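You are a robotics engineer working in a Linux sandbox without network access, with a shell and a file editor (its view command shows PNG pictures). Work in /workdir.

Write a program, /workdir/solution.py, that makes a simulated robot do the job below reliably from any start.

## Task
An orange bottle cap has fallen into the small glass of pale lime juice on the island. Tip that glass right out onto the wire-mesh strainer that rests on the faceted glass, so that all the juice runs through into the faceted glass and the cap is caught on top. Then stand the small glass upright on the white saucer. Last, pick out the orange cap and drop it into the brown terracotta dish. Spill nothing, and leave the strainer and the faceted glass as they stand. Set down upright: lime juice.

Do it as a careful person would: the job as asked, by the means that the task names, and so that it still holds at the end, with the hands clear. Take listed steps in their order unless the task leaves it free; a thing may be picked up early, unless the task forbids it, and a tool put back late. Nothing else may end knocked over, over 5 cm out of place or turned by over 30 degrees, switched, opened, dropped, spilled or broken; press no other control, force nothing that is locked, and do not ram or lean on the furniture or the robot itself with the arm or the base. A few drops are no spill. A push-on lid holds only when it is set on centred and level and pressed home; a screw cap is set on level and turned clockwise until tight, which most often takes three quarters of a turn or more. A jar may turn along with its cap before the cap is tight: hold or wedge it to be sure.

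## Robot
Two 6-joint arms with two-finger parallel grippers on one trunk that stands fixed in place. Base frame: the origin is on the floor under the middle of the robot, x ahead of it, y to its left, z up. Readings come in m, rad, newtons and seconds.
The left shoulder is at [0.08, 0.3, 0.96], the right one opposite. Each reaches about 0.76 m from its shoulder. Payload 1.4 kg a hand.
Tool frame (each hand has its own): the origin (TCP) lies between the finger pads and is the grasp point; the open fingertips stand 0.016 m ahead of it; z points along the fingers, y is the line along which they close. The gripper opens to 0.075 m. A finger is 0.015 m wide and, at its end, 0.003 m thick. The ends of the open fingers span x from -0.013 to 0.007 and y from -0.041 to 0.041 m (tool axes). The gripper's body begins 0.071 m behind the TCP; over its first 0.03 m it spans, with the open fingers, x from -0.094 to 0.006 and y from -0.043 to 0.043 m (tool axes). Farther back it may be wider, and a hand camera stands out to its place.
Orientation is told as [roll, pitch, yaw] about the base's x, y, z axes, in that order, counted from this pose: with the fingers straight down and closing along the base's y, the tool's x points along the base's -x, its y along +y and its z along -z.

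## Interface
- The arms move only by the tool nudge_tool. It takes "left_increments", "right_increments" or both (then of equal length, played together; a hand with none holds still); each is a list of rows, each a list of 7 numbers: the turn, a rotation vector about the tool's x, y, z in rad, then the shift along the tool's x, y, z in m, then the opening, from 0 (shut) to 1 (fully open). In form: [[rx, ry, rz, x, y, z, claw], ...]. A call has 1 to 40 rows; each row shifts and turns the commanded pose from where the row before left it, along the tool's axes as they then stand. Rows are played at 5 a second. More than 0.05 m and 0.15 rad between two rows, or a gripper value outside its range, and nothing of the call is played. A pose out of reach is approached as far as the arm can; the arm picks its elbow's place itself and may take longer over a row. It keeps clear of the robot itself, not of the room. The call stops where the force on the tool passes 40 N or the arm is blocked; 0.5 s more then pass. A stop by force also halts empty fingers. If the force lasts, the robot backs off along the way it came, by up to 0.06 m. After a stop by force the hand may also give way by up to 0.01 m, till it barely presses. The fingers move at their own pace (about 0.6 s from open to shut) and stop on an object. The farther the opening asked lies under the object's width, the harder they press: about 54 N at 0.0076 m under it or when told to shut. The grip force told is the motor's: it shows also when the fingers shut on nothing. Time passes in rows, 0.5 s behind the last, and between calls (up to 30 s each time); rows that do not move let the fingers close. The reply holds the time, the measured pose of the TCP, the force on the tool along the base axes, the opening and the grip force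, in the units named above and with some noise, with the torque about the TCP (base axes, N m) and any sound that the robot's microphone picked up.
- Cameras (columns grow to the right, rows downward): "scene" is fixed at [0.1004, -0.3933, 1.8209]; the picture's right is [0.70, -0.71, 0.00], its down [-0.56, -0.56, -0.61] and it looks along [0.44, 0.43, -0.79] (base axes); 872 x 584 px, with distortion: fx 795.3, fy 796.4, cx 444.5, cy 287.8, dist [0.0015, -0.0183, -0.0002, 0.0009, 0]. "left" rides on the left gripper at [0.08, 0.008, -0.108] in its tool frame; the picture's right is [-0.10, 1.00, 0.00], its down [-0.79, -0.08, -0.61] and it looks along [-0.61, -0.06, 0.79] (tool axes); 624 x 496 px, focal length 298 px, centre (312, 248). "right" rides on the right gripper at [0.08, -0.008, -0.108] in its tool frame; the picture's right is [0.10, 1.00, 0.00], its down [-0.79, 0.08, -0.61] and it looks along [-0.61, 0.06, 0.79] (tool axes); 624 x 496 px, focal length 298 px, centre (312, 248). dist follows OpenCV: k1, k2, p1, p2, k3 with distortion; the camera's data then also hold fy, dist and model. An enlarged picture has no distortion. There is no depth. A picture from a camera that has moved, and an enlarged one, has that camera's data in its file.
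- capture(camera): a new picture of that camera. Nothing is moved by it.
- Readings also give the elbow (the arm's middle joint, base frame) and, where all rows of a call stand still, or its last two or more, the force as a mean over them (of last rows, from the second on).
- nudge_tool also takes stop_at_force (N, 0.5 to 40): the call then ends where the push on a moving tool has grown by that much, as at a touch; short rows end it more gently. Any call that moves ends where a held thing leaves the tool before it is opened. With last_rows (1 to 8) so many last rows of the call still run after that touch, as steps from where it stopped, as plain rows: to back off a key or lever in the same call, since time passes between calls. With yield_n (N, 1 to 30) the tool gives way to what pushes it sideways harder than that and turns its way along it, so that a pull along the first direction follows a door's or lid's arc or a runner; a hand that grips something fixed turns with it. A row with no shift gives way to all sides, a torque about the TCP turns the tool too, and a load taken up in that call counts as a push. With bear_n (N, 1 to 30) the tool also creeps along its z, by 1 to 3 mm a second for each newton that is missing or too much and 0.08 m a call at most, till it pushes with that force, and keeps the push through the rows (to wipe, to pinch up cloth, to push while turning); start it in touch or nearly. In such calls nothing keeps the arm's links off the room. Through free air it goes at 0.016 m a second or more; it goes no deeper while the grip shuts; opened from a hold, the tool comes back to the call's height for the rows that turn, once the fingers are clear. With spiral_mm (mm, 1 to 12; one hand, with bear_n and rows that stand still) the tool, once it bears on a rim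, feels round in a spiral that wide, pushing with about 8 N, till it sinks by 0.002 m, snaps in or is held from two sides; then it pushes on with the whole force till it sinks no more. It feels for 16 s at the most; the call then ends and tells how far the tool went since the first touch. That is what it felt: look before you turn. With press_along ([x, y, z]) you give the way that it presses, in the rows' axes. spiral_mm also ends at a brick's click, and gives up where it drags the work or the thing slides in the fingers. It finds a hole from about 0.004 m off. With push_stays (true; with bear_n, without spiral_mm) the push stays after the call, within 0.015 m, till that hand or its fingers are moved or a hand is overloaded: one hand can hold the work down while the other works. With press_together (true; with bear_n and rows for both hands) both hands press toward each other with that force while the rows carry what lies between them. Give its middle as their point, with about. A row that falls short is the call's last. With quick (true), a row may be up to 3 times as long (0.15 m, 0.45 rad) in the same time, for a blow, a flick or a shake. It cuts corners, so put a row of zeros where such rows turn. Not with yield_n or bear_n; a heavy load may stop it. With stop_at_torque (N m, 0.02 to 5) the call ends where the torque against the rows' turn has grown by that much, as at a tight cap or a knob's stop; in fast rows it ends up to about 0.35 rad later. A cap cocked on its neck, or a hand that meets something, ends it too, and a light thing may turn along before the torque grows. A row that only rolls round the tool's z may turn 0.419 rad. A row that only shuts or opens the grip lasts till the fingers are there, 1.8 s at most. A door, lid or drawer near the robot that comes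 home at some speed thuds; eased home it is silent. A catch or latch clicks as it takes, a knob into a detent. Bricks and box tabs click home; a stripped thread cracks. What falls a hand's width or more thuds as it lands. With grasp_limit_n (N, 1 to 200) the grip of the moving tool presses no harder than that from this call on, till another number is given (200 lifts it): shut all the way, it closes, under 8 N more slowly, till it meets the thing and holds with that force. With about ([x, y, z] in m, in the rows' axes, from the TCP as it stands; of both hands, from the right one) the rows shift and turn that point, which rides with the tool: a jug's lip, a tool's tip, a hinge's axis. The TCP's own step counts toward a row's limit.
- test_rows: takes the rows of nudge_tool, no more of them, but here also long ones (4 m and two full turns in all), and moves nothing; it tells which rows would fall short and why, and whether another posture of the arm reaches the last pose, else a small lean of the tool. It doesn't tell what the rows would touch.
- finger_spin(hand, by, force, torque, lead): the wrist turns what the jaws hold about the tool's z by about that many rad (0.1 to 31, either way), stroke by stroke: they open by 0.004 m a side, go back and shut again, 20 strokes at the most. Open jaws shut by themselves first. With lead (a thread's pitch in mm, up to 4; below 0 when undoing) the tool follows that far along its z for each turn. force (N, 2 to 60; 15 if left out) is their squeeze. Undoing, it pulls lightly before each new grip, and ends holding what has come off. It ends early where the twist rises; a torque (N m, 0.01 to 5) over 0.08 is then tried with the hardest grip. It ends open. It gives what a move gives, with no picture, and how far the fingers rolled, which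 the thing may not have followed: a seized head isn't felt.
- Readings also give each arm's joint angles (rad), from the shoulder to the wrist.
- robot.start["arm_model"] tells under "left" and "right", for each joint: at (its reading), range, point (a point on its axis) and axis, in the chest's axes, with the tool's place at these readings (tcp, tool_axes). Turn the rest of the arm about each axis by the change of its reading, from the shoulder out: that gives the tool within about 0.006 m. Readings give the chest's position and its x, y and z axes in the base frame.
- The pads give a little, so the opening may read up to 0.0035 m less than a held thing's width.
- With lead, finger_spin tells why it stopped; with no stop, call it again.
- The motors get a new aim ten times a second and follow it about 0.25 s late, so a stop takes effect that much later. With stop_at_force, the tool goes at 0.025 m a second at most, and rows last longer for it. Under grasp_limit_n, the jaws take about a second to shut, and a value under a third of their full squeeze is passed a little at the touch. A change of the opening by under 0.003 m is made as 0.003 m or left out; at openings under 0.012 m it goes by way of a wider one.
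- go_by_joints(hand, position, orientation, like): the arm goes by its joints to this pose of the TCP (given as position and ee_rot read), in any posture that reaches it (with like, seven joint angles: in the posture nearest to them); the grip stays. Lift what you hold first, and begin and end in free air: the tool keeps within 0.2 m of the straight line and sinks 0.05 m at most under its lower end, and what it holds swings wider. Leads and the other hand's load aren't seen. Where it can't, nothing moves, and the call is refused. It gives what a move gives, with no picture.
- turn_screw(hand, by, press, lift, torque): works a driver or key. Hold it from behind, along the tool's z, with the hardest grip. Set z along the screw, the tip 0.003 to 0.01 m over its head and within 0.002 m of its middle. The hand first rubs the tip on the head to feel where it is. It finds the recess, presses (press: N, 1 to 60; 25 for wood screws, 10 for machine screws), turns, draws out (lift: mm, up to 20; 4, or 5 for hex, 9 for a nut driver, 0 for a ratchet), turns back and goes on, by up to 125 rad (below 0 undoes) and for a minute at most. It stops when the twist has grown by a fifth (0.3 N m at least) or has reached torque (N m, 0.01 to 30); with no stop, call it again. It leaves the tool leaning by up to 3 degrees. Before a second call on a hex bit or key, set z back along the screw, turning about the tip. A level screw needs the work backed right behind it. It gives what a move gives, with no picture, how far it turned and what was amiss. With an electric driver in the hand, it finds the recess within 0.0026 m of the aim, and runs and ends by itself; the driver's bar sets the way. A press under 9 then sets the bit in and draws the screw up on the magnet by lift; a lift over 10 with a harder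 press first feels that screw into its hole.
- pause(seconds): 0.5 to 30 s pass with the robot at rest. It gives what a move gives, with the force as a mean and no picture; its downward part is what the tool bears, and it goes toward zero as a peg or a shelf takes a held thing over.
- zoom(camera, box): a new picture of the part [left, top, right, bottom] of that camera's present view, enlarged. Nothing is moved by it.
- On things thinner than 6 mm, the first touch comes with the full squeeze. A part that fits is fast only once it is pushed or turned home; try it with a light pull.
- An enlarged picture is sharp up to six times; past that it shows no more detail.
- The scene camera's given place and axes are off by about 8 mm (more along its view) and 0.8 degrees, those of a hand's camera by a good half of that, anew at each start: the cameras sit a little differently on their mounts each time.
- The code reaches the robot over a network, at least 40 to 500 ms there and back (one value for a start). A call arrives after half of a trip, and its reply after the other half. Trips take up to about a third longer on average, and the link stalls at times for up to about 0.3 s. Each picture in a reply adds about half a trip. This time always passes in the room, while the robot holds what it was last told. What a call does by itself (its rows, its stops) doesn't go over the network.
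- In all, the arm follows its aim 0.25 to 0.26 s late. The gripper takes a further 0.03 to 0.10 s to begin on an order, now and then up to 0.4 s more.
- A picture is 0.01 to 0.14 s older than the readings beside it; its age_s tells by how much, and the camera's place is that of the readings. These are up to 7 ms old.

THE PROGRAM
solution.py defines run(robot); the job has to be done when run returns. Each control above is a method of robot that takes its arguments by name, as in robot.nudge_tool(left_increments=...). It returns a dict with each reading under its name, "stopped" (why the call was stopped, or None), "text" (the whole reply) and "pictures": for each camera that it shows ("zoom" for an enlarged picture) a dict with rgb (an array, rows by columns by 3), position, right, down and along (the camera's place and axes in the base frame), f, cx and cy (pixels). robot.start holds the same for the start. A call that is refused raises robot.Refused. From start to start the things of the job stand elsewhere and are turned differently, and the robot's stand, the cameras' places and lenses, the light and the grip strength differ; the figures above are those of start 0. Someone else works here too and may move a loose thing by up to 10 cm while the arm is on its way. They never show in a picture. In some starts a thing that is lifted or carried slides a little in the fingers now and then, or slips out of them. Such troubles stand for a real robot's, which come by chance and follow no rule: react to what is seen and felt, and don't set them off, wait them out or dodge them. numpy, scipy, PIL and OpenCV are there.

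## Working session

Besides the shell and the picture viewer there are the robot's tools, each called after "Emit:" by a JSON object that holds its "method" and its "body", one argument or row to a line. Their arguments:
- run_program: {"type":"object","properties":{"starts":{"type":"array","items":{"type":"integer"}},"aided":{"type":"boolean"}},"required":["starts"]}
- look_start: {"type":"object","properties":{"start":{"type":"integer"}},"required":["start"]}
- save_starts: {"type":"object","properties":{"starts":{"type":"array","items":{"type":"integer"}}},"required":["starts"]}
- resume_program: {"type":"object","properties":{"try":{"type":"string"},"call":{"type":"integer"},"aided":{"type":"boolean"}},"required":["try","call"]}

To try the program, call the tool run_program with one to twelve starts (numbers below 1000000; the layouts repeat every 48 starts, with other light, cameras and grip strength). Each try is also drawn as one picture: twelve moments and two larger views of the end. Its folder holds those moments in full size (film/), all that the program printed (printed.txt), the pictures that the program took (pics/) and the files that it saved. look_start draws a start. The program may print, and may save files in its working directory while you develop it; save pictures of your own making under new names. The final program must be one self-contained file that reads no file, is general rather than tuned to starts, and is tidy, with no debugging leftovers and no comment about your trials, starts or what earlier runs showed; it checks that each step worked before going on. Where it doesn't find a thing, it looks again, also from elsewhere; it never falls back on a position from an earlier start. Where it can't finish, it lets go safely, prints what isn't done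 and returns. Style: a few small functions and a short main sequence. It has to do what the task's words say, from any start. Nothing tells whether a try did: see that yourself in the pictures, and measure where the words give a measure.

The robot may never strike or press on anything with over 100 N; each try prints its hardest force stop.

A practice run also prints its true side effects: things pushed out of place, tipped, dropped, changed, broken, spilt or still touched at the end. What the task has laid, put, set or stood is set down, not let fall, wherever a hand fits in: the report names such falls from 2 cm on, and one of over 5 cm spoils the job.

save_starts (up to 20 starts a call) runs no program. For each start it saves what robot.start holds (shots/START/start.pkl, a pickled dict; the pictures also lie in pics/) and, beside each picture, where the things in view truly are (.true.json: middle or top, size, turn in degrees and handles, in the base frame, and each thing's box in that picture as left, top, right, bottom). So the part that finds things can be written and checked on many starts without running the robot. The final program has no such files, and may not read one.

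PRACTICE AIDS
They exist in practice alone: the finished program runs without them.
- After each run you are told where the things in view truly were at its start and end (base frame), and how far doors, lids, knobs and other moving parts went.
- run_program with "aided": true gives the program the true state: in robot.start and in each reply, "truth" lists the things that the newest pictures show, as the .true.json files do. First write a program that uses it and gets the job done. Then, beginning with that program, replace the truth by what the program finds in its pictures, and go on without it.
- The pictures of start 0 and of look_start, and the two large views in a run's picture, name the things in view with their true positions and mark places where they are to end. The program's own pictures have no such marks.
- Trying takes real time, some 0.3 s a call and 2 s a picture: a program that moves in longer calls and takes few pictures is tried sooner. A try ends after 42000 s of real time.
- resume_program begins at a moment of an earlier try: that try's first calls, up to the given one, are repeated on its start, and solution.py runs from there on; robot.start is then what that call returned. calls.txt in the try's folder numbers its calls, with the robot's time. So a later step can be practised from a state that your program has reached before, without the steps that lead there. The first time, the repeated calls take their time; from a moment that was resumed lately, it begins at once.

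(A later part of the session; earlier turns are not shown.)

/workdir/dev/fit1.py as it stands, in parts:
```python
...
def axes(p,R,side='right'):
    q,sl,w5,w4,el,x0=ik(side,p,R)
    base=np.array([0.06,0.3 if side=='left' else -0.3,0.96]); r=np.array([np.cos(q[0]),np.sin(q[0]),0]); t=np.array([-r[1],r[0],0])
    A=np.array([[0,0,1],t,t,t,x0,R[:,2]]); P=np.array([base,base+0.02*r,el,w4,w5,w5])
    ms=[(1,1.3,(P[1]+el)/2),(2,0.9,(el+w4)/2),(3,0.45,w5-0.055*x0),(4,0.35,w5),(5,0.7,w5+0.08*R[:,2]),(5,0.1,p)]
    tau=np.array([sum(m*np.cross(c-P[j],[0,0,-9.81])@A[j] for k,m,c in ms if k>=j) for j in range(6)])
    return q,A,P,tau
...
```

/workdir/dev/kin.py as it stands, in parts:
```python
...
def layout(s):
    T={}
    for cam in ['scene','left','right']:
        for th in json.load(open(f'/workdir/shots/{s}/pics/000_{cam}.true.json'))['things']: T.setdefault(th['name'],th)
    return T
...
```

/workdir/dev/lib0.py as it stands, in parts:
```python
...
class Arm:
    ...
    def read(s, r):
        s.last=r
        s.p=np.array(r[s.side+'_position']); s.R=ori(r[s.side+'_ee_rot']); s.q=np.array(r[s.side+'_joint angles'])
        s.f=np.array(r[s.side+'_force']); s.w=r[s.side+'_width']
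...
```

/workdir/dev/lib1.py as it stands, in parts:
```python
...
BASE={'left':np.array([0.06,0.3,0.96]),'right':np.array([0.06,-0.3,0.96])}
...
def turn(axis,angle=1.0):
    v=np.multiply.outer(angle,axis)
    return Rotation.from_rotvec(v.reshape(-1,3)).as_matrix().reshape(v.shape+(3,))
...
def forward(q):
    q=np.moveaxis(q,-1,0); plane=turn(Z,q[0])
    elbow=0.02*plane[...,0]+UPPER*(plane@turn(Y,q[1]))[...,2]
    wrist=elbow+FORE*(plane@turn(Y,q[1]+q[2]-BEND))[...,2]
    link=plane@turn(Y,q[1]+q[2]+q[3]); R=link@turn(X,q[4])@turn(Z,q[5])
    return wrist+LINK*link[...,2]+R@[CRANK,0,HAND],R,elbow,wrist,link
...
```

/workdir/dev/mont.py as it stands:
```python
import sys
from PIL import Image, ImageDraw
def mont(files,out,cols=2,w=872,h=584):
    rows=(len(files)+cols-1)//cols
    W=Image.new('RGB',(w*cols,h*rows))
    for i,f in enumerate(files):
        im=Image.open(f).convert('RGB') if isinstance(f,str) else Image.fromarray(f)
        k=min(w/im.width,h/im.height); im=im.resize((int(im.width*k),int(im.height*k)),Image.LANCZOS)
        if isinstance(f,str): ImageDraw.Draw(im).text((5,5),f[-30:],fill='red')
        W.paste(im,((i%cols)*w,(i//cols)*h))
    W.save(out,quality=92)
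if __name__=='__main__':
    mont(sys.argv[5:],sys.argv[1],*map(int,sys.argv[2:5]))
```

View /workdir/dev/m0.jpg

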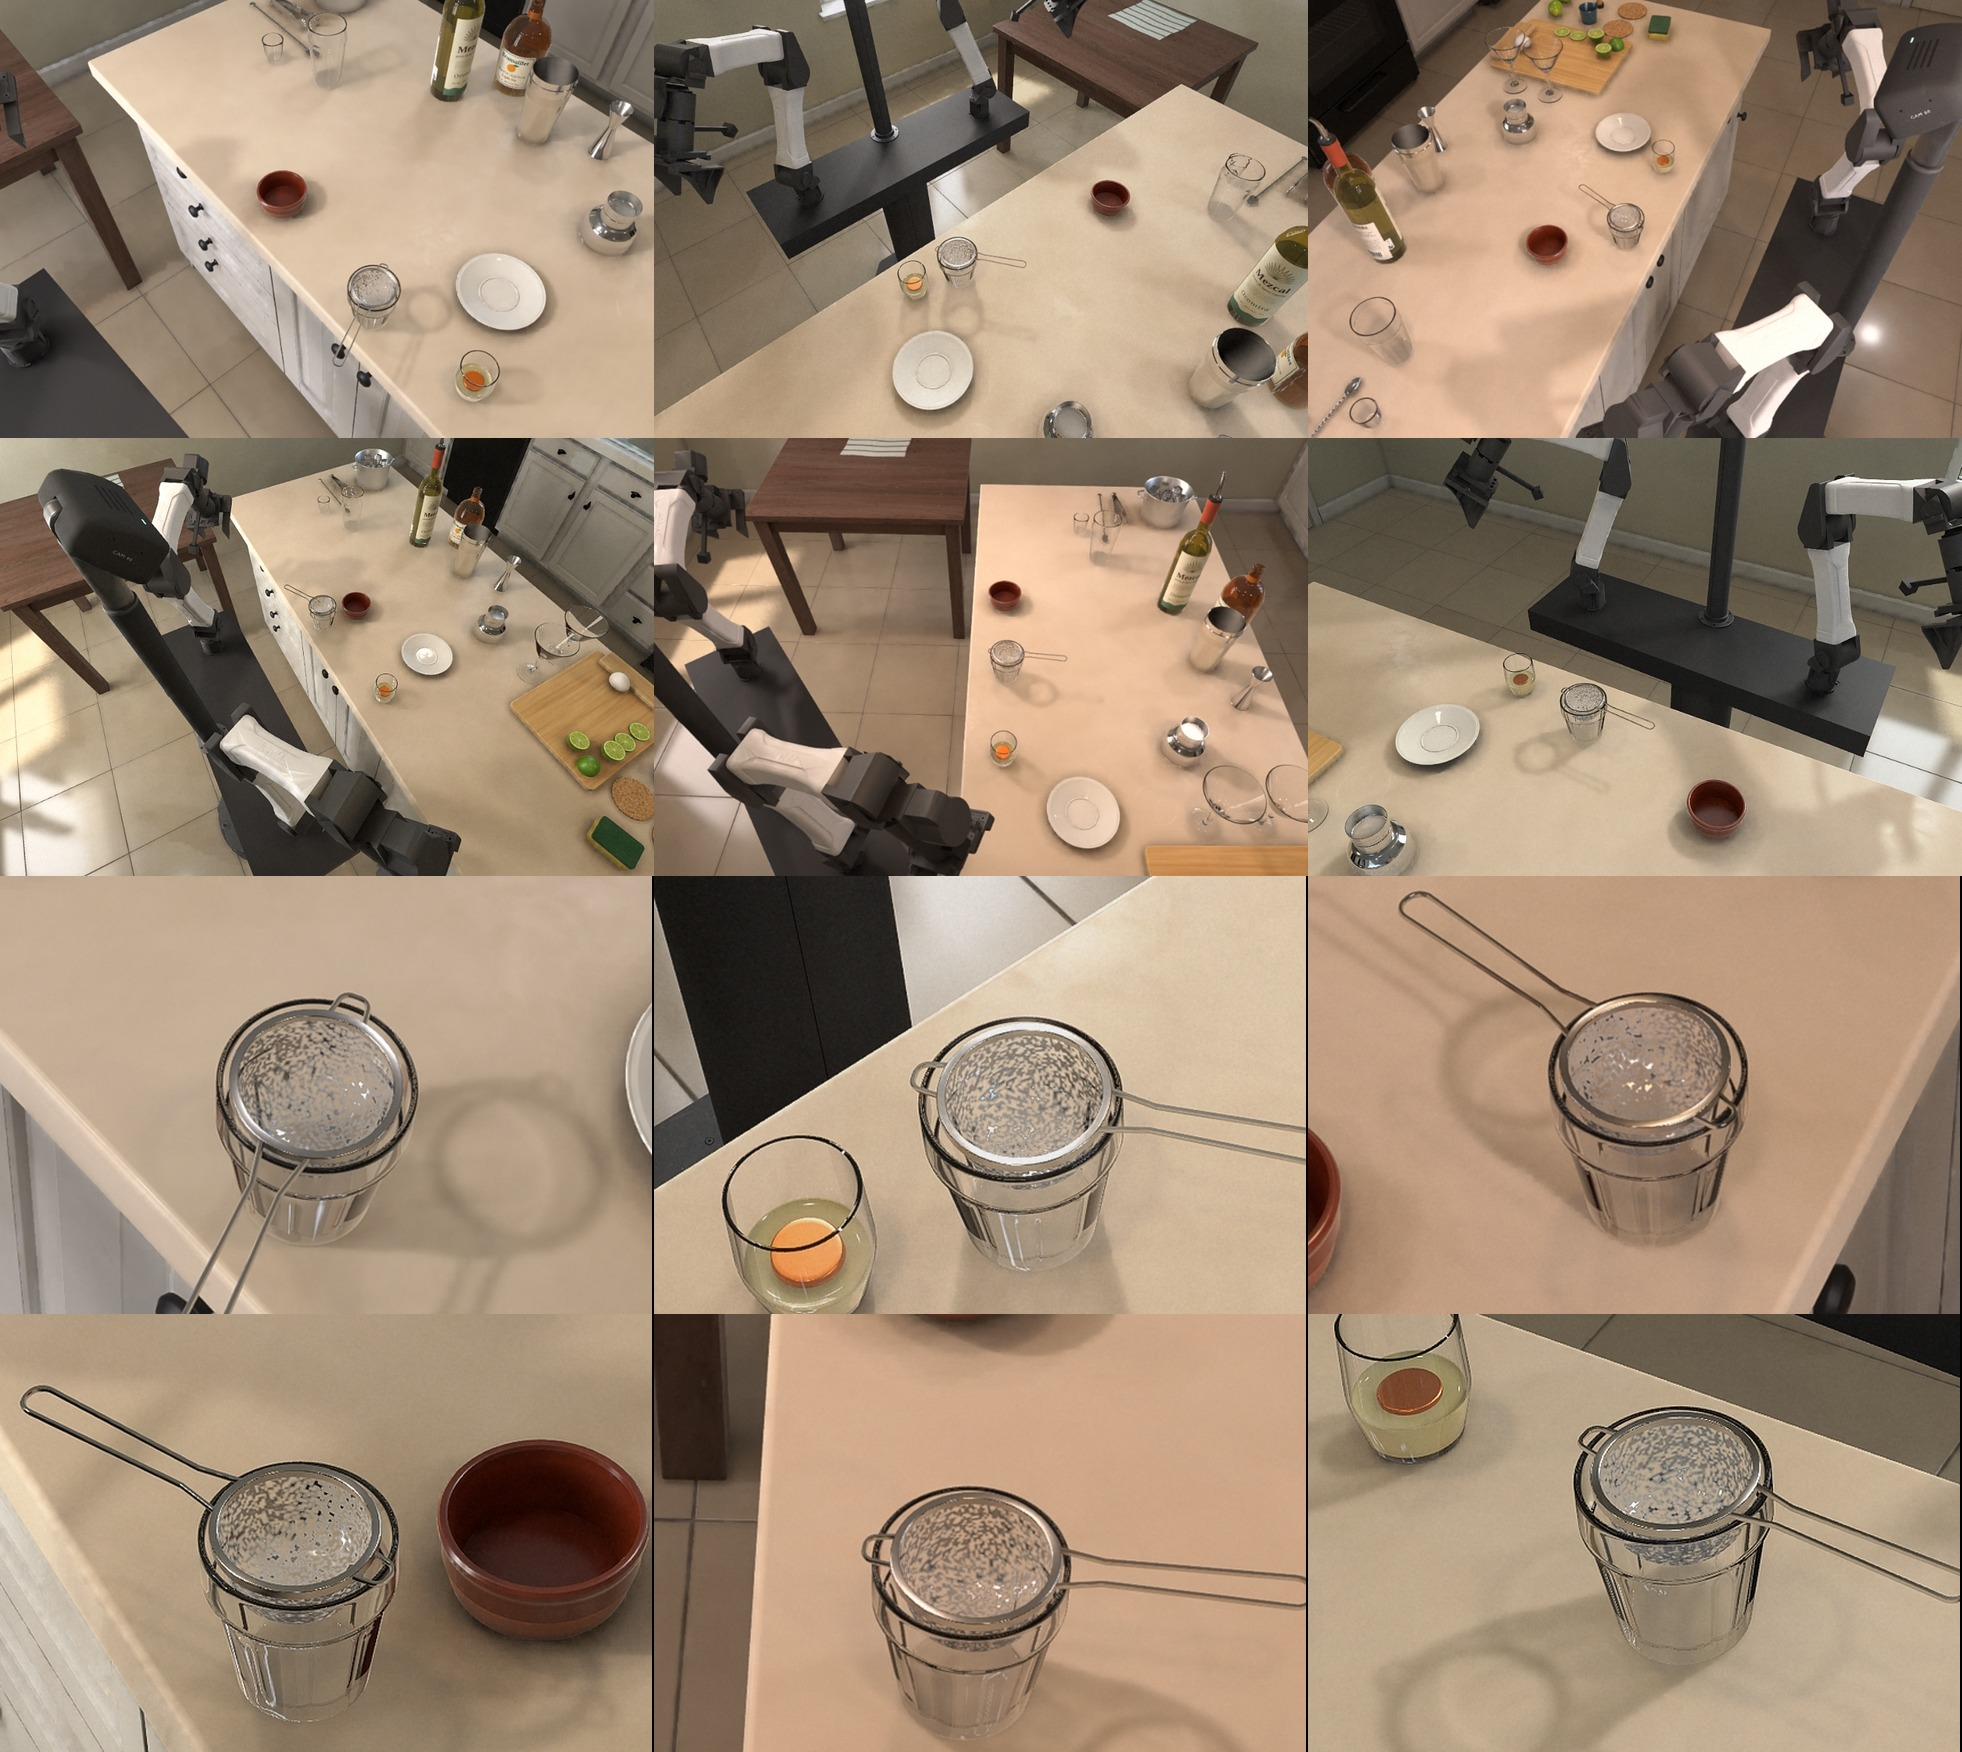

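```bash
cd /workdir/dev; cat > vis.py <<'E'
import numpy as np, cv2, pickle, time
from lib1 import turn,X,Y,Z,forward,BASE
np.set_printoptions(precision=4, suppress=True, linewidth=200)
def norm(v): return np.linalg.norm(v,axis=-1)
def unit(v): return v/norm(v)[...,None]
def grid(*r): return np.stack(np.meshgrid(*r,indexing='ij'),-1).reshape(-1,len(r))
def span(reach,step): n=int(round(reach/step)); return np.arange(-n,n+1)*step
def circles(*rings,count=180):
    a=np.arange(count)*2*np.pi/count
    return np.concatenate([np.c_[r*np.cos(a),r*np.sin(a),0*a+h] for r,h in rings])
class View:
    def __init__(s,pic):
        s.pic=pic; s.place=np.array(pic['position']); s.axes=np.c_[pic['right'],pic['down'],pic['along']]
        rgb=pic['rgb'].astype(np.float32); r,g,b=np.moveaxis(np.log(rgb+20),-1,0)
        s.layers=dict(dark=-g/0.2,white=(b-r)/0.08,brown=(r-g)/0.25,orange=np.minimum(rgb[...,0]-rgb[...,1],rgb[...,1]-rgb[...,2])/20)
    def pixels(s,P):
        c=s.pic; L=(P-s.place).astype(np.float32)@s.axes.astype(np.float32)
        z=np.maximum(L[...,2],0.01); x,y=L[...,0]/z,L[...,1]/z
        if 'dist' in c:
            k1,k2,p1,p2,k3=map(float,c['dist']); r2=np.minimum(x*x+y*y,2); k=1+r2*(k1+r2*(k2+r2*k3))
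            x,y=x*k+2*p1*x*y+p2*(r2+2*x*x), y*k+p1*(r2+2*y*y)+2*p2*x*y
        return c['cx']+c['f']*x, c['cy']+c.get('fy',c['f'])*y
    def score(s,layer,points,normals,centres,step):
        scale=s.pic['f']/norm(centres.mean(0)-s.place)
        im=cv2.GaussianBlur(s.layers[layer],(0,0),max(0.6*step*scale,0.0005*scale,0.5))
        gap=max(0.002+step/2,1.5/scale)
        out=[]
        for part in np.array_split(centres,len(centres)//4000+1):
            at=lambda k: cv2.remap(im,*s.pixels(part[:,None]+points+k*gap*normals),cv2.INTER_LINEAR,borderValue=np.nan)
            r=at(0)-np.maximum(at(-1),at(1)) if layer=='dark' else at(-0.5)-at(0.5)
            r=np.fmax(r,0); out.append((r/(1+r)).mean(-1))
        return np.concatenate(out)
    def match(s,layer,shape,centre,reach,depth=0):
        ray=unit(centre-s.place); side=unit(np.cross(ray,Z)); frame=np.array([side,np.cross(ray,side),ray])
        normals=circles((1,0),count=48)@frame; points=shape[(shape@normals.T).argmax(0)]
        size=norm(points).max(); k=norm(centre-s.place)/size
        for step in (0.002,0.0007,0.0002):
            C=centre+grid(span(reach,step),span(reach,step),span(depth,step*k))@(frame if depth else np.eye(3))
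            sc=s.score(layer,points,normals,C,step); centre=C[sc.argmax()]
            reach=1.5*step; depth=depth and reach*k
        return sc.max(),centre
THINGS={'glass':('dark',circles((0.027,0)),0.0715,'lime juice glass'),'faceted':('dark',circles((0.0395,0)),0.089,'faceted glass'),
 'saucer':('white',circles((0.0745,0)),0.019,'salt saucer'),'dish':('brown',circles((0.0465,0),(0.045,0.003),(0.043,-0.02),(0.037,-0.036)),0.036,'terracotta dish')}
def tpos(T,n):
    t=T[THINGS[n][3]]; return np.r_[t.get('centre',t.get('top'))[:2],T['faceted glass']['foot_top_z'][0]+THINGS[n][2]]
SETS=(0,3,9,14,23,40,44,45)
def load(s): return pickle.load(open(f'../runs/007_start{s}/log.pkl','rb'))['log']
E
cat > v3.py <<'E'
from vis import *
for s in SETS:
    L=load(s); T=L[4]['truth']; o='%2d'%s
    for i,n in zip((2,1,3,4),THINGS):
        v=View(L[i]['pic']); P=tpos(T,n); t=time.time()
        sc,c=v.match(*THINGS[n][:2],P,0.05); sc2,c2=v.match(*THINGS[n][:2],c,0.004,0.05)
        o+=' | %s %.2f %.2f r*%.3f %s'%(n[:3],sc,sc2,norm(P-v.place)/norm(c2-v.place),((c-P)[:2]*1000).round())
    print(o)
E
python v3.py
```

```text
 0 | gla 0.65 0.82 r*1.028 [-2.  2.] | fac 0.39 0.74 r*1.039 [-2.  5.] | sau 0.57 0.63 r*1.010 [-2.  5.] | dis 0.39 0.48 r*1.037 [-4. 10.]
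 3 | gla 0.76 0.77 r*1.006 [12. -5.] | fac 0.58 0.71 r*1.017 [11. -5.] | sau 0.59 0.60 r*0.995 [10. -4.] | dis 0.39 0.48 r*1.015 [ 8. -6.]
 9 | gla 0.75 0.84 r*1.033 [15.  7.] | fac 0.40 0.75 r*1.044 [14.  9.] | sau 0.48 0.64 r*1.021 [15.  4.] | dis 0.36 0.46 r*1.043 [27.  9.]
14 | gla 0.73 0.81 r*1.021 [ -0. -13.] | fac 0.37 0.71 r*1.030 [ -2. -10.] | sau 0.50 0.60 r*1.007 [  1. -12.] | dis 0.40 0.48 r*1.027 [-0. -9.]
23 | gla 0.79 0.83 r*1.022 [-10.   2.] | fac 0.42 0.76 r*1.035 [-15.   1.] | sau 0.61 0.62 r*1.005 [-9.  5.] | dis 0.38 0.43 r*1.031 [-14.   4.]
40 | gla 0.60 0.79 r*1.019 [26. -4.] | fac 0.42 0.68 r*1.039 [21.  1.] | sau 0.37 0.58 r*1.013 [31. -6.] | dis 0.41 0.47 r*1.032 [20.  4.]
44 | gla 0.81 0.81 r*1.008 [-16. -10.] | fac 0.73 0.76 r*1.018 [-18. -15.] | sau 0.57 0.64 r*0.995 [-17.  -7.] | dis 0.47 0.48 r*1.024 [-23. -20.]
45 | gla 0.68 0.82 r*1.017 [-35.  -3.] | fac 0.38 0.74 r*1.026 [-28.  -1.] | sau 0.43 0.58 r*1.001 [-33.  -5.] | dis 0.39 0.39 r*0.988 [-23.   3.]
```

```bash
cd /workdir/dev; python - <<'E'
import re
s=open('vis.py').read()
s=s.replace("""rgb=pic['rgb'].astype(np.float32); r,g,b=np.moveaxis(np.log(rgb+20),-1,0)""","""r,g,b=np.moveaxis(pic['rgb'].astype(np.float32),-1,0)""")
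s=re.sub(r"s.layers=.*","s.layers=dict(dark=-g/25,white=(b-0.85*r)/12,brown=(r-1.3*g)/20,orange=np.minimum(r-g,g-b)/20)",s)
s=s.replace("(0.027,0)","(0.0275,0)").replace("0.0395","0.0407").replace("0.0745","0.0749")
open('vis.py','w').write(s)
E
cat > v4.py <<'E'
from vis import *
from mont import mont
from scipy.optimize import minimize
D=[]
for s in SETS:
    L=load(s); v=View(L[4]['pic']); P=tpos(L[4]['truth'],'dish')
    vf=View(L[1]['pic']); Pf=tpos(L[4]['truth'],'faceted'); cf=vf.match(*THINGS['faceted'][:2],Pf,0.04,0.05)[1]
    c=v.match(*THINGS['dish'][:2],P,0.04,0.05)[1]
    c=v.place+unit(c-v.place)*(norm(P-v.place)+norm(cf-v.place)-norm(Pf-v.place))
    D.append((v,c))
shape=lambda x: circles((x[0]-0.002,0.0028),(x[0]-0.0006,0.0016),(x[0],0),(x[1],-0.014),(x[2],-0.028),(x[3],-0.035))
def tot(x):
    t=0
    for i,(v,c) in enumerate(D):
        sc,c=v.match('brown',shape(x),c,0.002); t+=sc; D[i]=(v,c)
    return t/8
x=np.array([.047,.045,.043,.038]); b=tot(x)
for st in (.002,.001,.0005,.0003):
    for j in range(4):
        for sg in(1,-1):
            while True:
                y=x.copy(); y[j]+=sg*st; t=tot(y)
                if t>b: b,x=t,y
                else: break
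    print(b,x)
ims=[]
for v,c in D[:6]:
    im=v.pic['rgb'].copy(); ray=unit(c-v.place); side=unit(np.cross(ray,Z)); N=circles((1,0),count=48)@np.array([side,np.cross(ray,side),ray]); S=shape(x); u,w=v.pixels(c+S[(S@N.T).argmax(0)])
    for a in zip(u,w): cv2.circle(im,(int(round(a[0])),int(round(a[1]))),1,(0,255,0),-1)
    ims.append(im[max(0,int(w.min())-20):int(w.max())+20,max(0,int(u.min())-20):int(u.max())+20])
mont(ims,'m0.jpg',3,400,400)
E
python v4.py
```

```text
0.56792355 [0.047 0.045 0.043 0.042]
0.5767972 [0.047 0.044 0.043 0.041]
0.5864505 [0.047  0.0445 0.042  0.041 ]
0.5869993 [0.047  0.0448 0.042  0.041 ]
```

View /workdir/dev/m0.jpg

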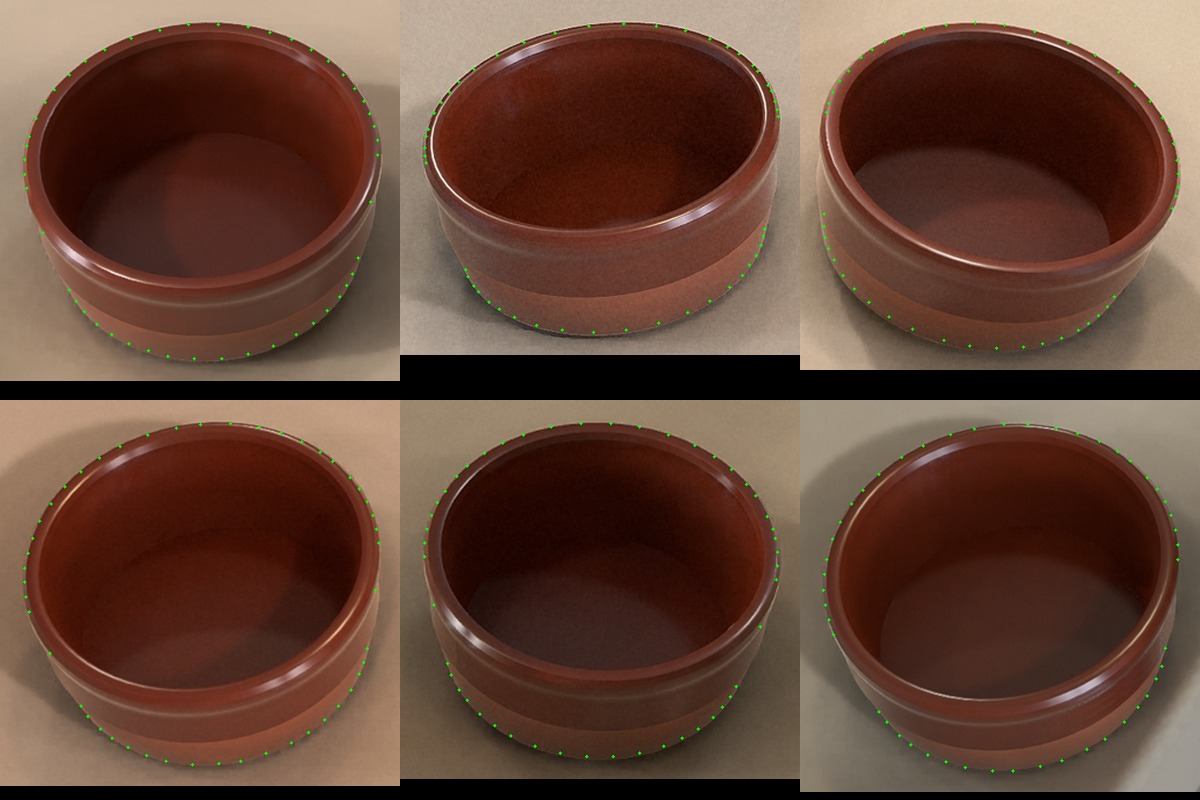

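```bash
cd /workdir/dev; sed -i 's/circles((0.0465,0),(0.045,0.003),(0.043,-0.02),(0.037,-0.036))/circles((0.0455,0.0025),(0.047,0),(0.041,-0.035))/' vis.py
cat > v5.py <<'E'
from vis import *
from kin import layout
import json
from multiprocessing import Pool
def cands(v,n,z0=0.92):
    layer,shape,h,_=THINGS[n]
    C=grid(np.arange(0.3,0.88,0.002),np.arange(-0.65,0.5,0.002),[z0+h])
    C=C[np.minimum(norm(C-BASE['left']),norm(C-BASE['right']))<0.8]
    ray=unit(C.mean(0)-v.place); side=unit(np.cross(ray,Z)); N=circles((1,0),count=32)@np.array([side,np.cross(ray,side),ray]); pts=shape[(shape@N.T).argmax(0)]
    sc=v.score(layer,pts,N,C,0.002); out=[]
    for i in range(3):
        k=sc.argmax(); out.append((sc[k],)+v.match(layer,shape,C[k],0.004,0.04)); sc[norm(C-C[k])<0.03]=0
    return out
def one(s):
    cv2.setNumThreads(1)
    r=pickle.load(open(f'../shots/{s}/start.pkl','rb')); v=View(r['pictures']['scene'])
    T={t['name']:t for t in json.load(open(f'../shots/{s}/pics/000_scene.true.json'))['things']}; T.setdefault('faceted glass',layout(s)['faceted glass']); o='%2d'%s; t=time.time()
    for n in THINGS:
        c=cands(v,n); P=tpos(T,n) if THINGS[n][3] in T else np.zeros(3)
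        o+=' | '+' '.join('%d%s'%(b*100,'*' if norm(np.cross(p-P,unit(P-v.place)))<0.045 else ' ') for a,b,p in c[:2])+('' if P.any() else '?')
    return o
with Pool(2) as p:
    R=p.map(one,range(48))
for i in range(24): print(R[i].ljust(50),R[i+24])
E
time python v5.py
```

```text
 0 | 62* 22  | 66* 10  | 56* 15  | 46* 31          24 | 61* 19  | 62* 14  | 58* 16  | 51* 33 
 1 | 60* 27  | 62* 9  | 49* 19  | 53* 15           25 | 51* 15  | 48* 12  | 49* 13  | 46* 20 
 2 | 49* 21  | 56* 14  | 43* 28  | 41* 23          26 | 54* 23  | 55* 13  | 50* 25  | 54* 25 
 3 | 48* 25  | 71  38* | 58* 27  | 59* 27          27 | 68* 29  | 71* 15  | 54* 18  | 57* 36 
 4 | 53* 27  | 53* 12  | 53* 19  | 42* 20          28 | 44* 26  | 57* 16  | 59* 19  | 58* 31 
 5 | 65* 26  | 63* 70  | 56* 15  | 49* 31          29 | 48* 20  | 43* 9  | 51* 18  | 47* 24 
 6 | 53* 19  | 46* 10  | 49* 18  | 51* 21          30 | 53* 18  | 48* 10  | 51* 12  | 42* 13 
 7 | 64* 30  | 66* 18  | 61* 22  | 54* 36          31 | 60* 25  | 43* 12  | 56* 13  | 50* 23 
 8 | 66* 22  | 66* 15  | 61* 24  | 57* 26          32 | 58* 14  | 34* 12  | 57* 19  | 50* 15 
 9 | 63* 21  | 63* 17  | 57* 13  | 52* 35          33 | 53* 21  | 47* 11  | 46* 12  | 47* 22 
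10 | 59* 25  | 57* 17  | 56* 23  | 54* 29          34 | 61* 41  | 43* 17  | 60* 18  | 56* 14 
11 | 57* 19  | 59* 12  | 55* 13  | 52* 29          35 | 71* 25  | 67* 13  | 48* 17  | 47* 35 
12 | 72* 21  | 63* 11  | 64* 21  | 54* 35          36 | 63* 21  | 60* 12  | 58* 23  | 53* 33 
13 | 64* 22  | 47* 11  | 57* 15  | 53* 15          37 | 58* 23  | 60* 12* | 59* 13  | 43* 31 
14 | 43* 18  | 68  43* | 42* 24  | 52* 25          38 | 57* 17  | 44* 11  | 53* 12  | 48* 22 
15 | 74* 30  | 63* 15  | 58* 13  | 55* 29          39 | 56* 24  | 61* 11  | 56* 16  | 51* 31 
16 | 44* 18  | 33* 9  | 51* 13  | 41* 19           40 | 43* 19  | 47* 14  | 53* 23  | 49* 16 
17 | 56* 22  | 63* 13  | 58* 19  | 51* 36          41 | 61* 26  | 69* 12  | 51* 21  | 55* 35 
18 | 57* 19  | 56* 12  | 52* 18  | 45* 31          42 | 58* 19  | 59* 13  | 61* 17  | 49* 32 
19 | 63* 24  | 59* 15  | 57* 20  | 52* 32          43 | 53* 25  | 57* 10  | 53* 13  | 52* 30 
20 | 53* 18  | 51* 10  | 51* 14  | 50* 25          44 | 54* 20  | 50* 13  | 46* 14  | 53* 13 
21 | 51* 24  | 47* 14  | 51* 25  | 47* 26          45 | 41* 29  | 59* 14  | 57* 13  | 49* 33 
22 | 65* 31  | 50* 15  | 57* 13  | 54* 25          46 | 58* 23  | 51* 12  | 57* 23  | 56* 24 
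23 | 62* 26  | 42* 23  | 53* 21  | 48* 16          47 | 65* 27  | 63* 9  | 54* 14  | 54* 36 
real	0m39.534s
user	1m17.172s
sys	0m0.376s
```

```bash
cd /workdir/dev; cat > v6.py <<'E'
from vis import *
from mont import mont
ims=[]
for s in SETS:
    L=load(s); T=L[4]['truth']; v=View(L[1]['pic']); c=v.match(*THINGS['faceted'][:2],tpos(T,'faceted'),0.04,0.05)[1]
    R=turn(Z,np.radians(T['tea strainer']['yaw']+180))
    G=grid(np.arange(-0.05,0.05,0.00025),np.arange(-0.06,0.16,0.00025),[0.003])[:,[1,0,2]].reshape(400,880,3)
    im=cv2.remap(v.pic['rgb'],*v.pixels(c+G@R.T),cv2.INTER_LINEAR)
    im[::40,::4]=(0,255,0); im[::4,::40]=(0,255,0); im[200,:]=(255,0,0); im[:,240]=(255,0,0)
    ims.append(im)
mont(ims,'m0.jpg',2,880,400)
E
python v6.py
```

```text
Traceback (most recent call last):
  File "/workdir/dev/v6.py", line 6, in <module>
    R=turn(Z,np.radians(T['tea strainer']['yaw']+180))
                        ~^^^^^^^^^^^^^^^^
KeyError: 'tea strainer'
```

View /workdir/dev/m0.jpg

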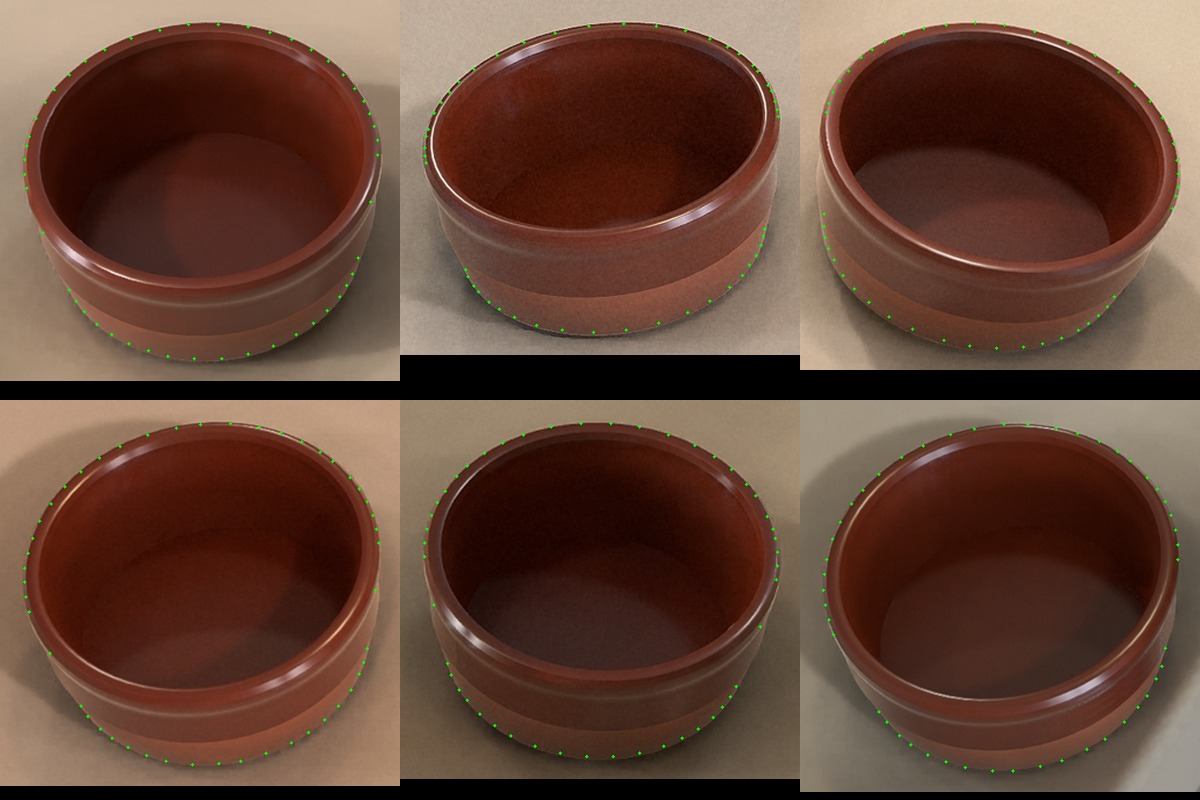

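```bash
cd /workdir/dev; sed -i "s/T=L\[4\]\['truth'\]/T=L[-1]['truth']/; s/2,880,400/2,770,350/" v6.py; python v6.py && echo ok
```

```text
ok
```

View /workdir/dev/m0.jpg

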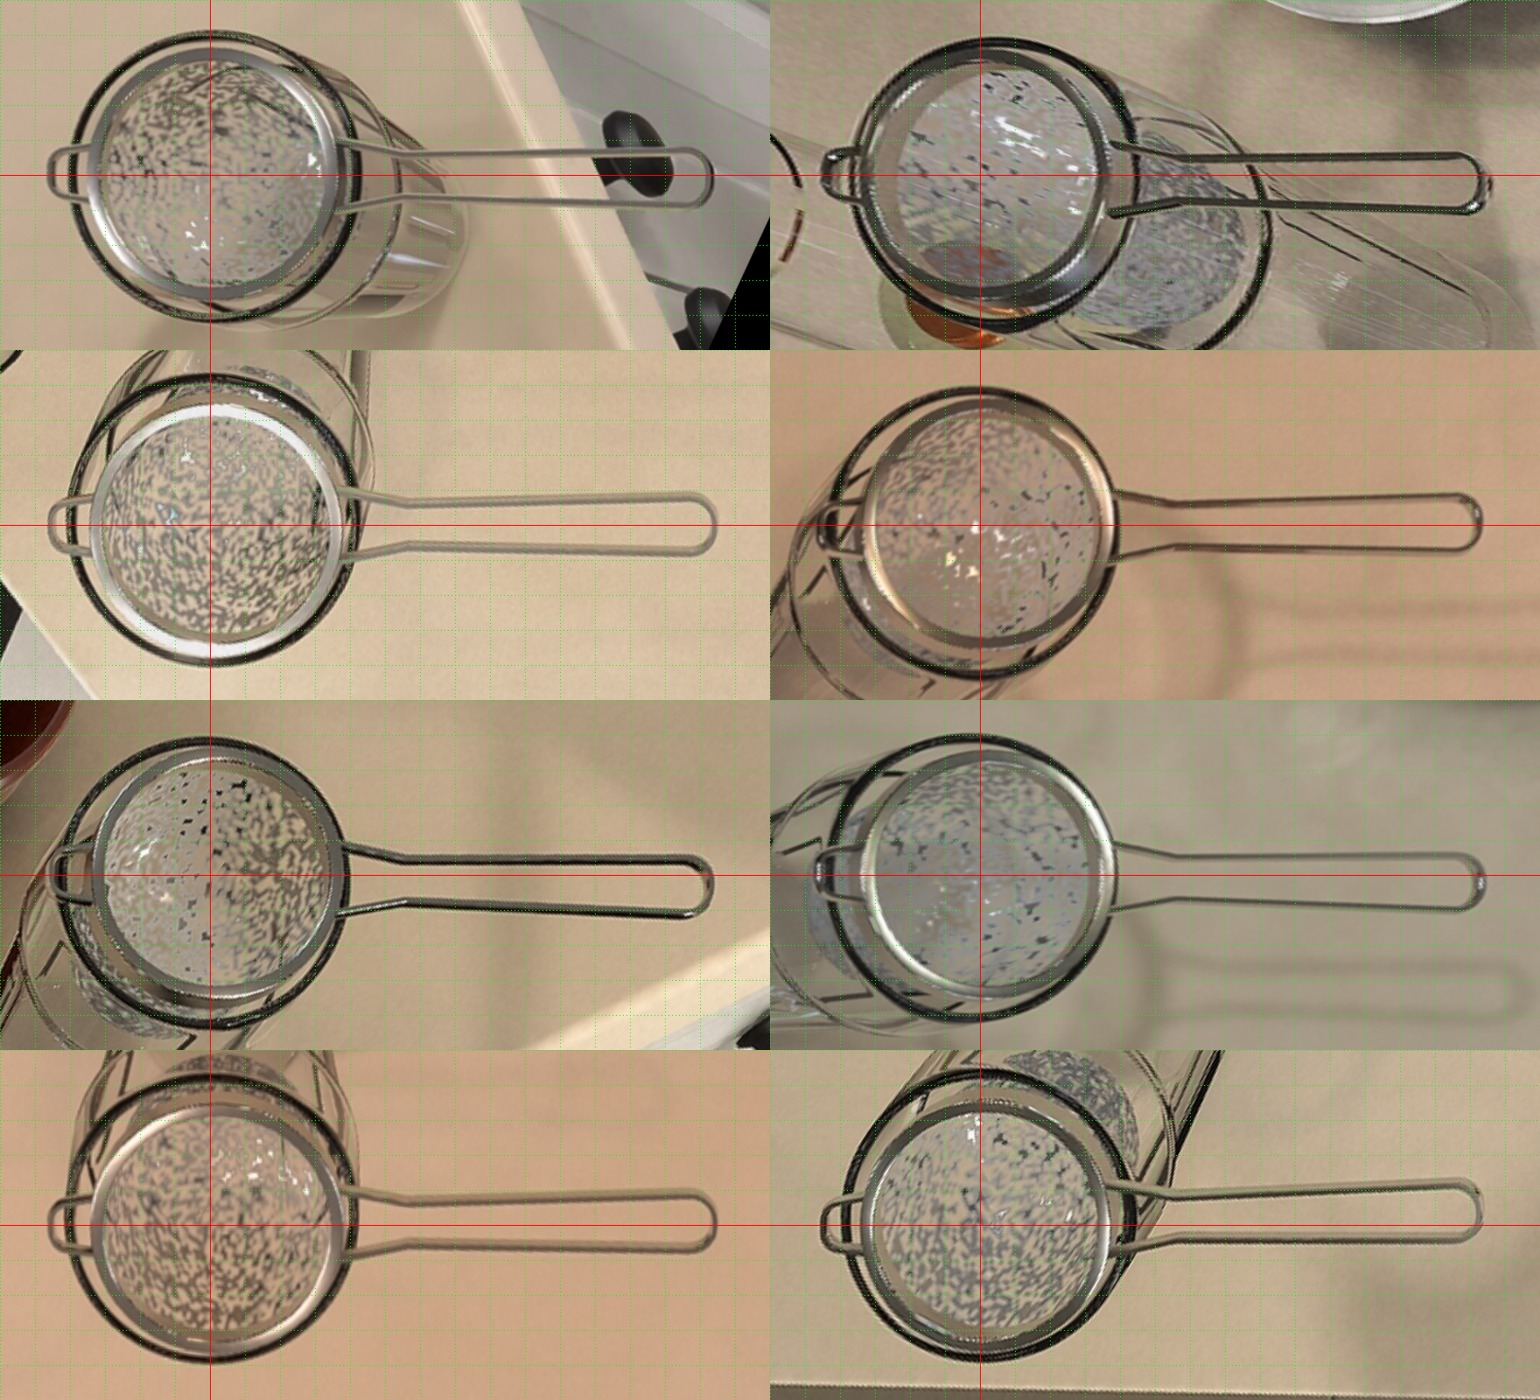

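```bash
cd /workdir/dev; cat > v7.py <<'E'
from vis import *
from mont import mont
ims=[]
for s in SETS[:4]:
  L=load(s)
  for side in BASE:
    E=[e for e in L if e['side']==side]; v=View(E[0]['pic']); p,R=forward(E[0]['q'])[:2]; p=p+BASE[side]
    im=np.max([e['pic']['rgb'] for e in E],0)
    for sg in(-1,1):
        u,w=v.pixels(p+R@[0.0,sg*0.0385,0.015]); u0,w0=int(u)-30,int(w)-25
        c=cv2.resize(im[w0:w0+60,u0:u0+60],None,fx=4,fy=4,interpolation=cv2.INTER_CUBIC)
        for x in(-0.006,0.006):
            for y in (0.0375,0.0405):
                a,b=v.pixels(p+R@[x,sg*y,0.015]); cv2.circle(c,(int((a-u0+.5)*4),int((b-w0+.5)*4)),2,(255,0,0) if x>0 else (0,255,0),-1)
        ims.append(c)
mont(ims,'m0.jpg',8,240,240)
E
python v7.py
```

```text
(no output)
```

View /workdir/dev/m0.jpg

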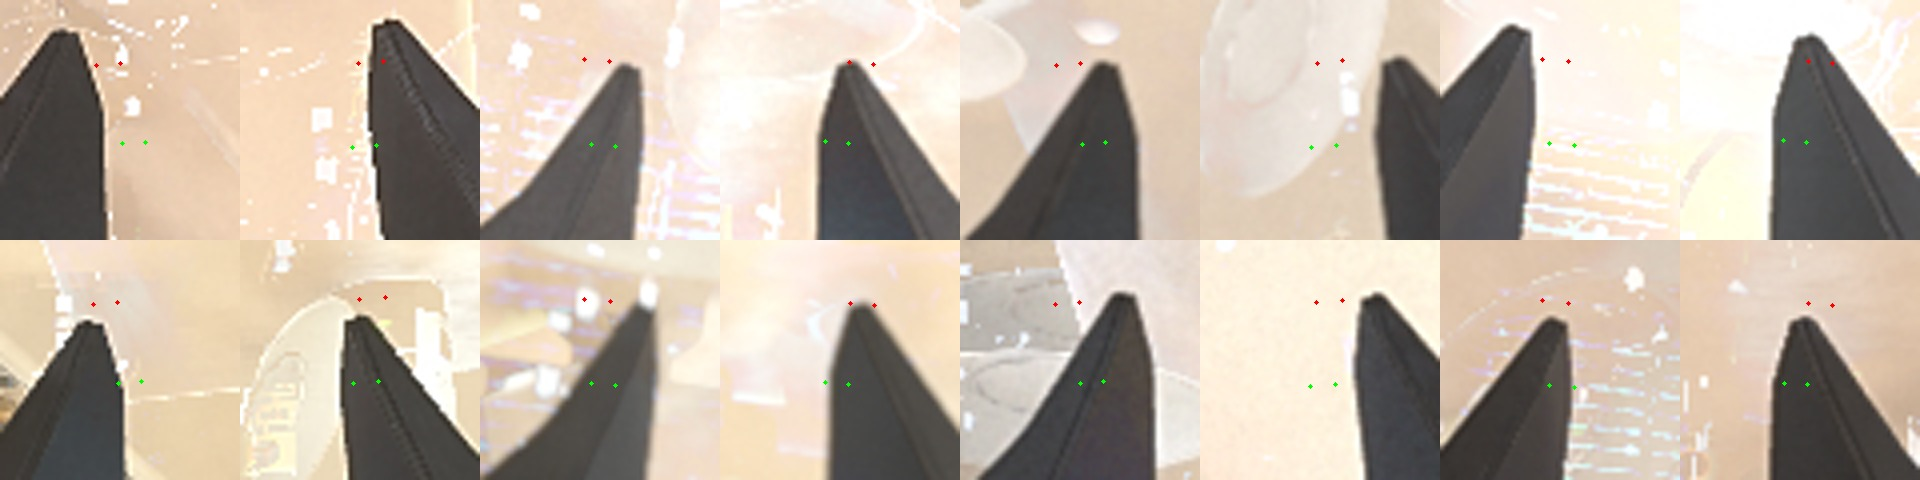

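```bash
cd /workdir/dev; cat > v8.py <<'E'
from vis import *
from scipy.optimize import least_squares
from multiprocessing import Pool
import sys
SIG=np.r_[np.radians([1,1,1,3,1.5,2]),[.005]*3,[.006]*3,[.015]*3,[.012]*3,.012,.0001,.0001]
PLAY=-0.002*np.array([1,0,0,0,1,0])
TIPS=np.array([[0.006,-0.039,0.015],[0.006,0.039,0.015]])
def pose(e,x):
    v=e['v']
    if e['side'] is None: return e['p0']+x[12:15],turn(x[15:18])@e['a0']
    p,R=forward(e['q']+x[:6]+PLAY*e['slack'])[:2]
    return p+BASE[e['side']]+R@(e['p0']+x[6:9]),R@turn(x[9:12])@e['a0']
def one(a):
    s,side=a; cv2.setNumThreads(1)
    L=load(s); T=L[-1]['truth']; x=np.zeros(29); x[18]=0; names=list(THINGS)
    for e in L:
        v=e['v']=View(e['pic']); e['p0'],e['a0']=v.place,v.axes
        if e['side']:
            p,R=forward(e['q'])[:2]; e['p0']=(v.place-p-BASE[e['side']])@R; e['a0']=R.T@v.axes
    at=lambda x,k: np.r_[x[21+2*k:23+2*k],0.92+x[18]+THINGS[names[k]][2]]
    O0=[]
    for k,i in enumerate((2,1,3,4)):
        v=L[i]['v']; sc,c=v.match(*THINGS[names[k]][:2],tpos(T,names[k]),0.05,0.05); O0.append((L[i],k,(c-v.place)@v.axes,sc)); x[21+2*k:23+2*k]=c[:2]
    E=[e for e in L if e['side']==side]
    im=np.max([e['pic']['rgb'][...,1] for e in E],0); tips=[]
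    for t in TIPS:
        l=(t-E[0]['p0'])@E[0]['a0']; u,w=(l[:2]/l[2]*297.8+[312,248]).astype(int)
        r,c=np.nonzero(im[w-35:w+35,u-45:u+45]<130); top=r<=r.min()+1
        tips.append(unit(np.array([c[top].mean()+u-45-312,r.min()+w-35-248,297.8])))
    for it in range(2):
        O=list(O0)
        for e in E:
            v=e['v']; v.place,v.axes=pose(e,x)
            for k,n in enumerate(names):
                P=at(x,k); u,w=v.pixels(P); d=norm(P-v.place)
                if not(0<u<624 and 0<w<400) or (v.place-P)[2]/d<0.25: continue
                sc,c=v.match(*THINGS[n][:2],P,*((0.025+0.08*d,0.04) if it==0 else (0.005,0.015)))
                if sc>0.33: O.append((e,k,(c-v.place)@v.axes,sc))
        def res(x):
            out=[x[:21]/SIG]; ps={}
            for e,k,m,sc in O:
                if id(e) not in ps: ps[id(e)]=pose(e,x)
                p,A=ps[id(e)]; l=(at(x,k)-p)@A*[1,1,1+x[19+(e['side'] is None)]]
                out.append(np.r_[(unit(l)-unit(m))[:2]*norm(m)/0.0005,(norm(l)/norm(m)-1)/0.01])
            for t,m in zip(TIPS,tips): out.append((unit((t-E[0]['p0']-x[6:9])@turn(x[9:12])@E[0]['a0']*[1,1,1+x[19]])-m)[:2]/0.002)
            return np.concatenate(out)
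        f=least_squares(res,x,loss='soft_l1' if it==0 else 'cauchy',f_scale=2,x_scale=0.01); x=f.x
    r=f.fun[21:-4].reshape(-1,3)
    o='%2d %s n%d rms %s j %s cam %s %s sc %s z %.1f f %s'%(s,side[0],len(O),r.std(0).round(1),np.degrees(x[:6]).round(1),(x[6:9]*1e3).round(),np.degrees(x[9:12]).round(1),(x[12:15]*1e3).round(),(0.92+x[18]-T['faceted glass']['foot_top_z'][0])*1e3,(x[19:21]*100).round(1))
    return o,[(k,e['side'] is None,sc,*rr) for (e,k,m,sc),rr in zip(O,r)]
if __name__=='__main__':
    if len(sys.argv)>1: SIG[19:21]=float(sys.argv[1])
    with Pool(2) as p: R=p.map(one,[(s,side) for s in SETS for side in BASE])
    for o,_ in R: print(o)
    A=np.array(sum([r for _,r in R],[]))
    for k in range(4):
        for sc in (0,1):
            a=A[(A[:,0]==k)&(A[:,1]==sc)][:,2:]; print(k,sc,len(a),np.median(a,0).round(2),a.std(0).round(2))
E
time python v8.py 0.01
```

```text
 0 l n16 rms [0.8 1.2 0.7] j [ 0.3  2.6  0.8  4.1  1.1 -1.3] cam [-8. -0.  7.] [-0.3 -0.5 -0.2] sc [ 4.  6. -3.] z -6.0 f [-0.4 -0.1]
 0 r n28 rms [0.5 1.1 0.4] j [ 0.4  0.5 -0.8  0.8  1.7 -3. ] cam [ 6. -2. -8.] [-0.2 -0.3 -0.1] sc [12.  2.  1.] z -0.5 f [ 0.5 -0. ]
 3 l n21 rms [0.7 1.  1.1] j [1.3 0.9 0.1 2.3 2.2 1.1] cam [-3. -6.  5.] [-0.   0.1  0.1] sc [-1. 11. -1.] z -2.9 f [0.2 0.4]
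 3 r n31 rms [1.2 1.2 1.7] j [ 0.4  0.6 -0.5  1.9  1.3 -4.8] cam [-5.  4.  3.] [ 0.2 -0.4 -0.2] sc [-5. 15. -3.] z -0.7 f [0.1 0. ]
 9 l n10 rms [0.4 0.3 3.3] j [-1.1 -0.9 -0.6 -0.8 -0.2 -2. ] cam [-16.   7.  26.] [ 0.6  0.5 -2. ] sc [  6. -14.  -7.] z -4.4 f [ 0.9 -0. ]
 9 r n29 rms [0.8 0.9 0.8] j [-0.9  0.6 -1.3 -1.7 -0.4 -1.2] cam [ 5. -3. -7.] [ 0.2 -0.3  0.1] sc [ 1. -7. -3.] z -0.4 f [ 1.2 -0.2]
14 l n23 rms [1.8 2.2 1.3] j [-0.1  0.7 -1.5 -0.  -1.3 -4.4] cam [ 4. -6. -3.] [ 0. -1. -0.] sc [16.  6.  5.] z -0.9 f [-0.2  0.1]
14 r n22 rms [0.8 0.9 0.8] j [ 0.4  1.2 -1.  -1.1  0.9 -2.5] cam [ 3.  1. -2.] [0.  0.1 0.1] sc [14.  6.  3.] z -2.4 f [ 0.8 -0.1]
23 l n22 rms [0.8 0.7 0.4] j [ 0.8 -0.1 -0.1  5.   0.2  1.9] cam [-5. -3. -1.] [ 0.1 -0.2 -1. ] sc [-3.  1.  8.] z 4.9 f [0.3 0.1]
23 r n22 rms [5.4 1.5 2.4] j [ 0.2  1.3 -1.5 -4.7 -1.2  1.5] cam [ 1. -3.  1.] [ 0.  -0.4  0.2] sc [ 53. -17.   1.] z 0.5 f [0.2 0. ]
40 l n23 rms [1.9 1.  1.4] j [ 1.   1.6 -2.8 -2.2  0.3 -2. ] cam [ 1.  1. -5.] [0.1 0.4 0.3] sc [18. -0.  5.] z 4.0 f [ 1.2 -0.4]
40 r n23 rms [1.  2.4 0.5] j [ 0.   0.6 -0.1  3.   1.4 -2.2] cam [ 5. -2. -5.] [-0.6 -0.1  0. ] sc [-11.  -0.  -1.] z -1.1 f [ 0.3 -0.4]
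44 l n12 rms [0.6 0.8 0.9] j [-0.6  0.5 -0.4 -1.6 -1.6  0.4] cam [-0. -0.  2.] [-0.2 -0.3  0.4] sc [9. 0. 2.] z -5.9 f [ 0.6 -0. ]
44 r n21 rms [0.9 0.9 0.8] j [-0.5  0.6  0.4  0.7 -0.8  2.2] cam [-1.  3.  9.] [-0.3 -0.1  0.2] sc [3. 1. 5.] z -4.1 f [1.1 0.2]
45 l n20 rms [1.  1.2 0.8] j [-0.   1.7 -3.5 -0.2  1.9  4.1] cam [ 1.  4. -3.] [-0.  -0.3  0.2] sc [ 29.  -0. -10.] z 3.5 f [0.3 0.2]
45 r n24 rms [1.1 0.9 0.5] j [-0.8  0.7 -0.7  1.  -1.   1.9] cam [-10.   5.  11.] [-0.1  0.  -0.2] sc [17.  3. -1.] z -0.5 f [0.3 0.2]
0 0 63 [ 0.59  0.1  -0.46  0.18] [0.12 0.98 1.02 0.78]
0 1 16 [ 0.74 -0.01 -0.01  0.11] [0.03 0.45 0.4  0.24]
1 0 77 [ 0.53 -0.07  0.34 -0.26] [0.09 2.7  1.18 1.62]
1 1 16 [ 0.65  0.1  -0.15 -0.03] [0.04 0.32 0.31 0.44]
2 0 72 [ 0.47 -0.03  0.21  0.17] [0.07 1.81 1.47 1.68]
2 1 16 [0.59 0.15 0.07 0.2 ] [0.09 0.33 0.32 0.61]
3 0 71 [ 0.54 -0.08 -0.36 -0.07] [0.09 1.72 1.66 0.88]
3 1 16 [ 0.61 -0.07  0.09  0.15] [0.04 0.3  0.31 0.49]
real	0m22.308s
user	0m40.824s
sys	0m1.032s
```

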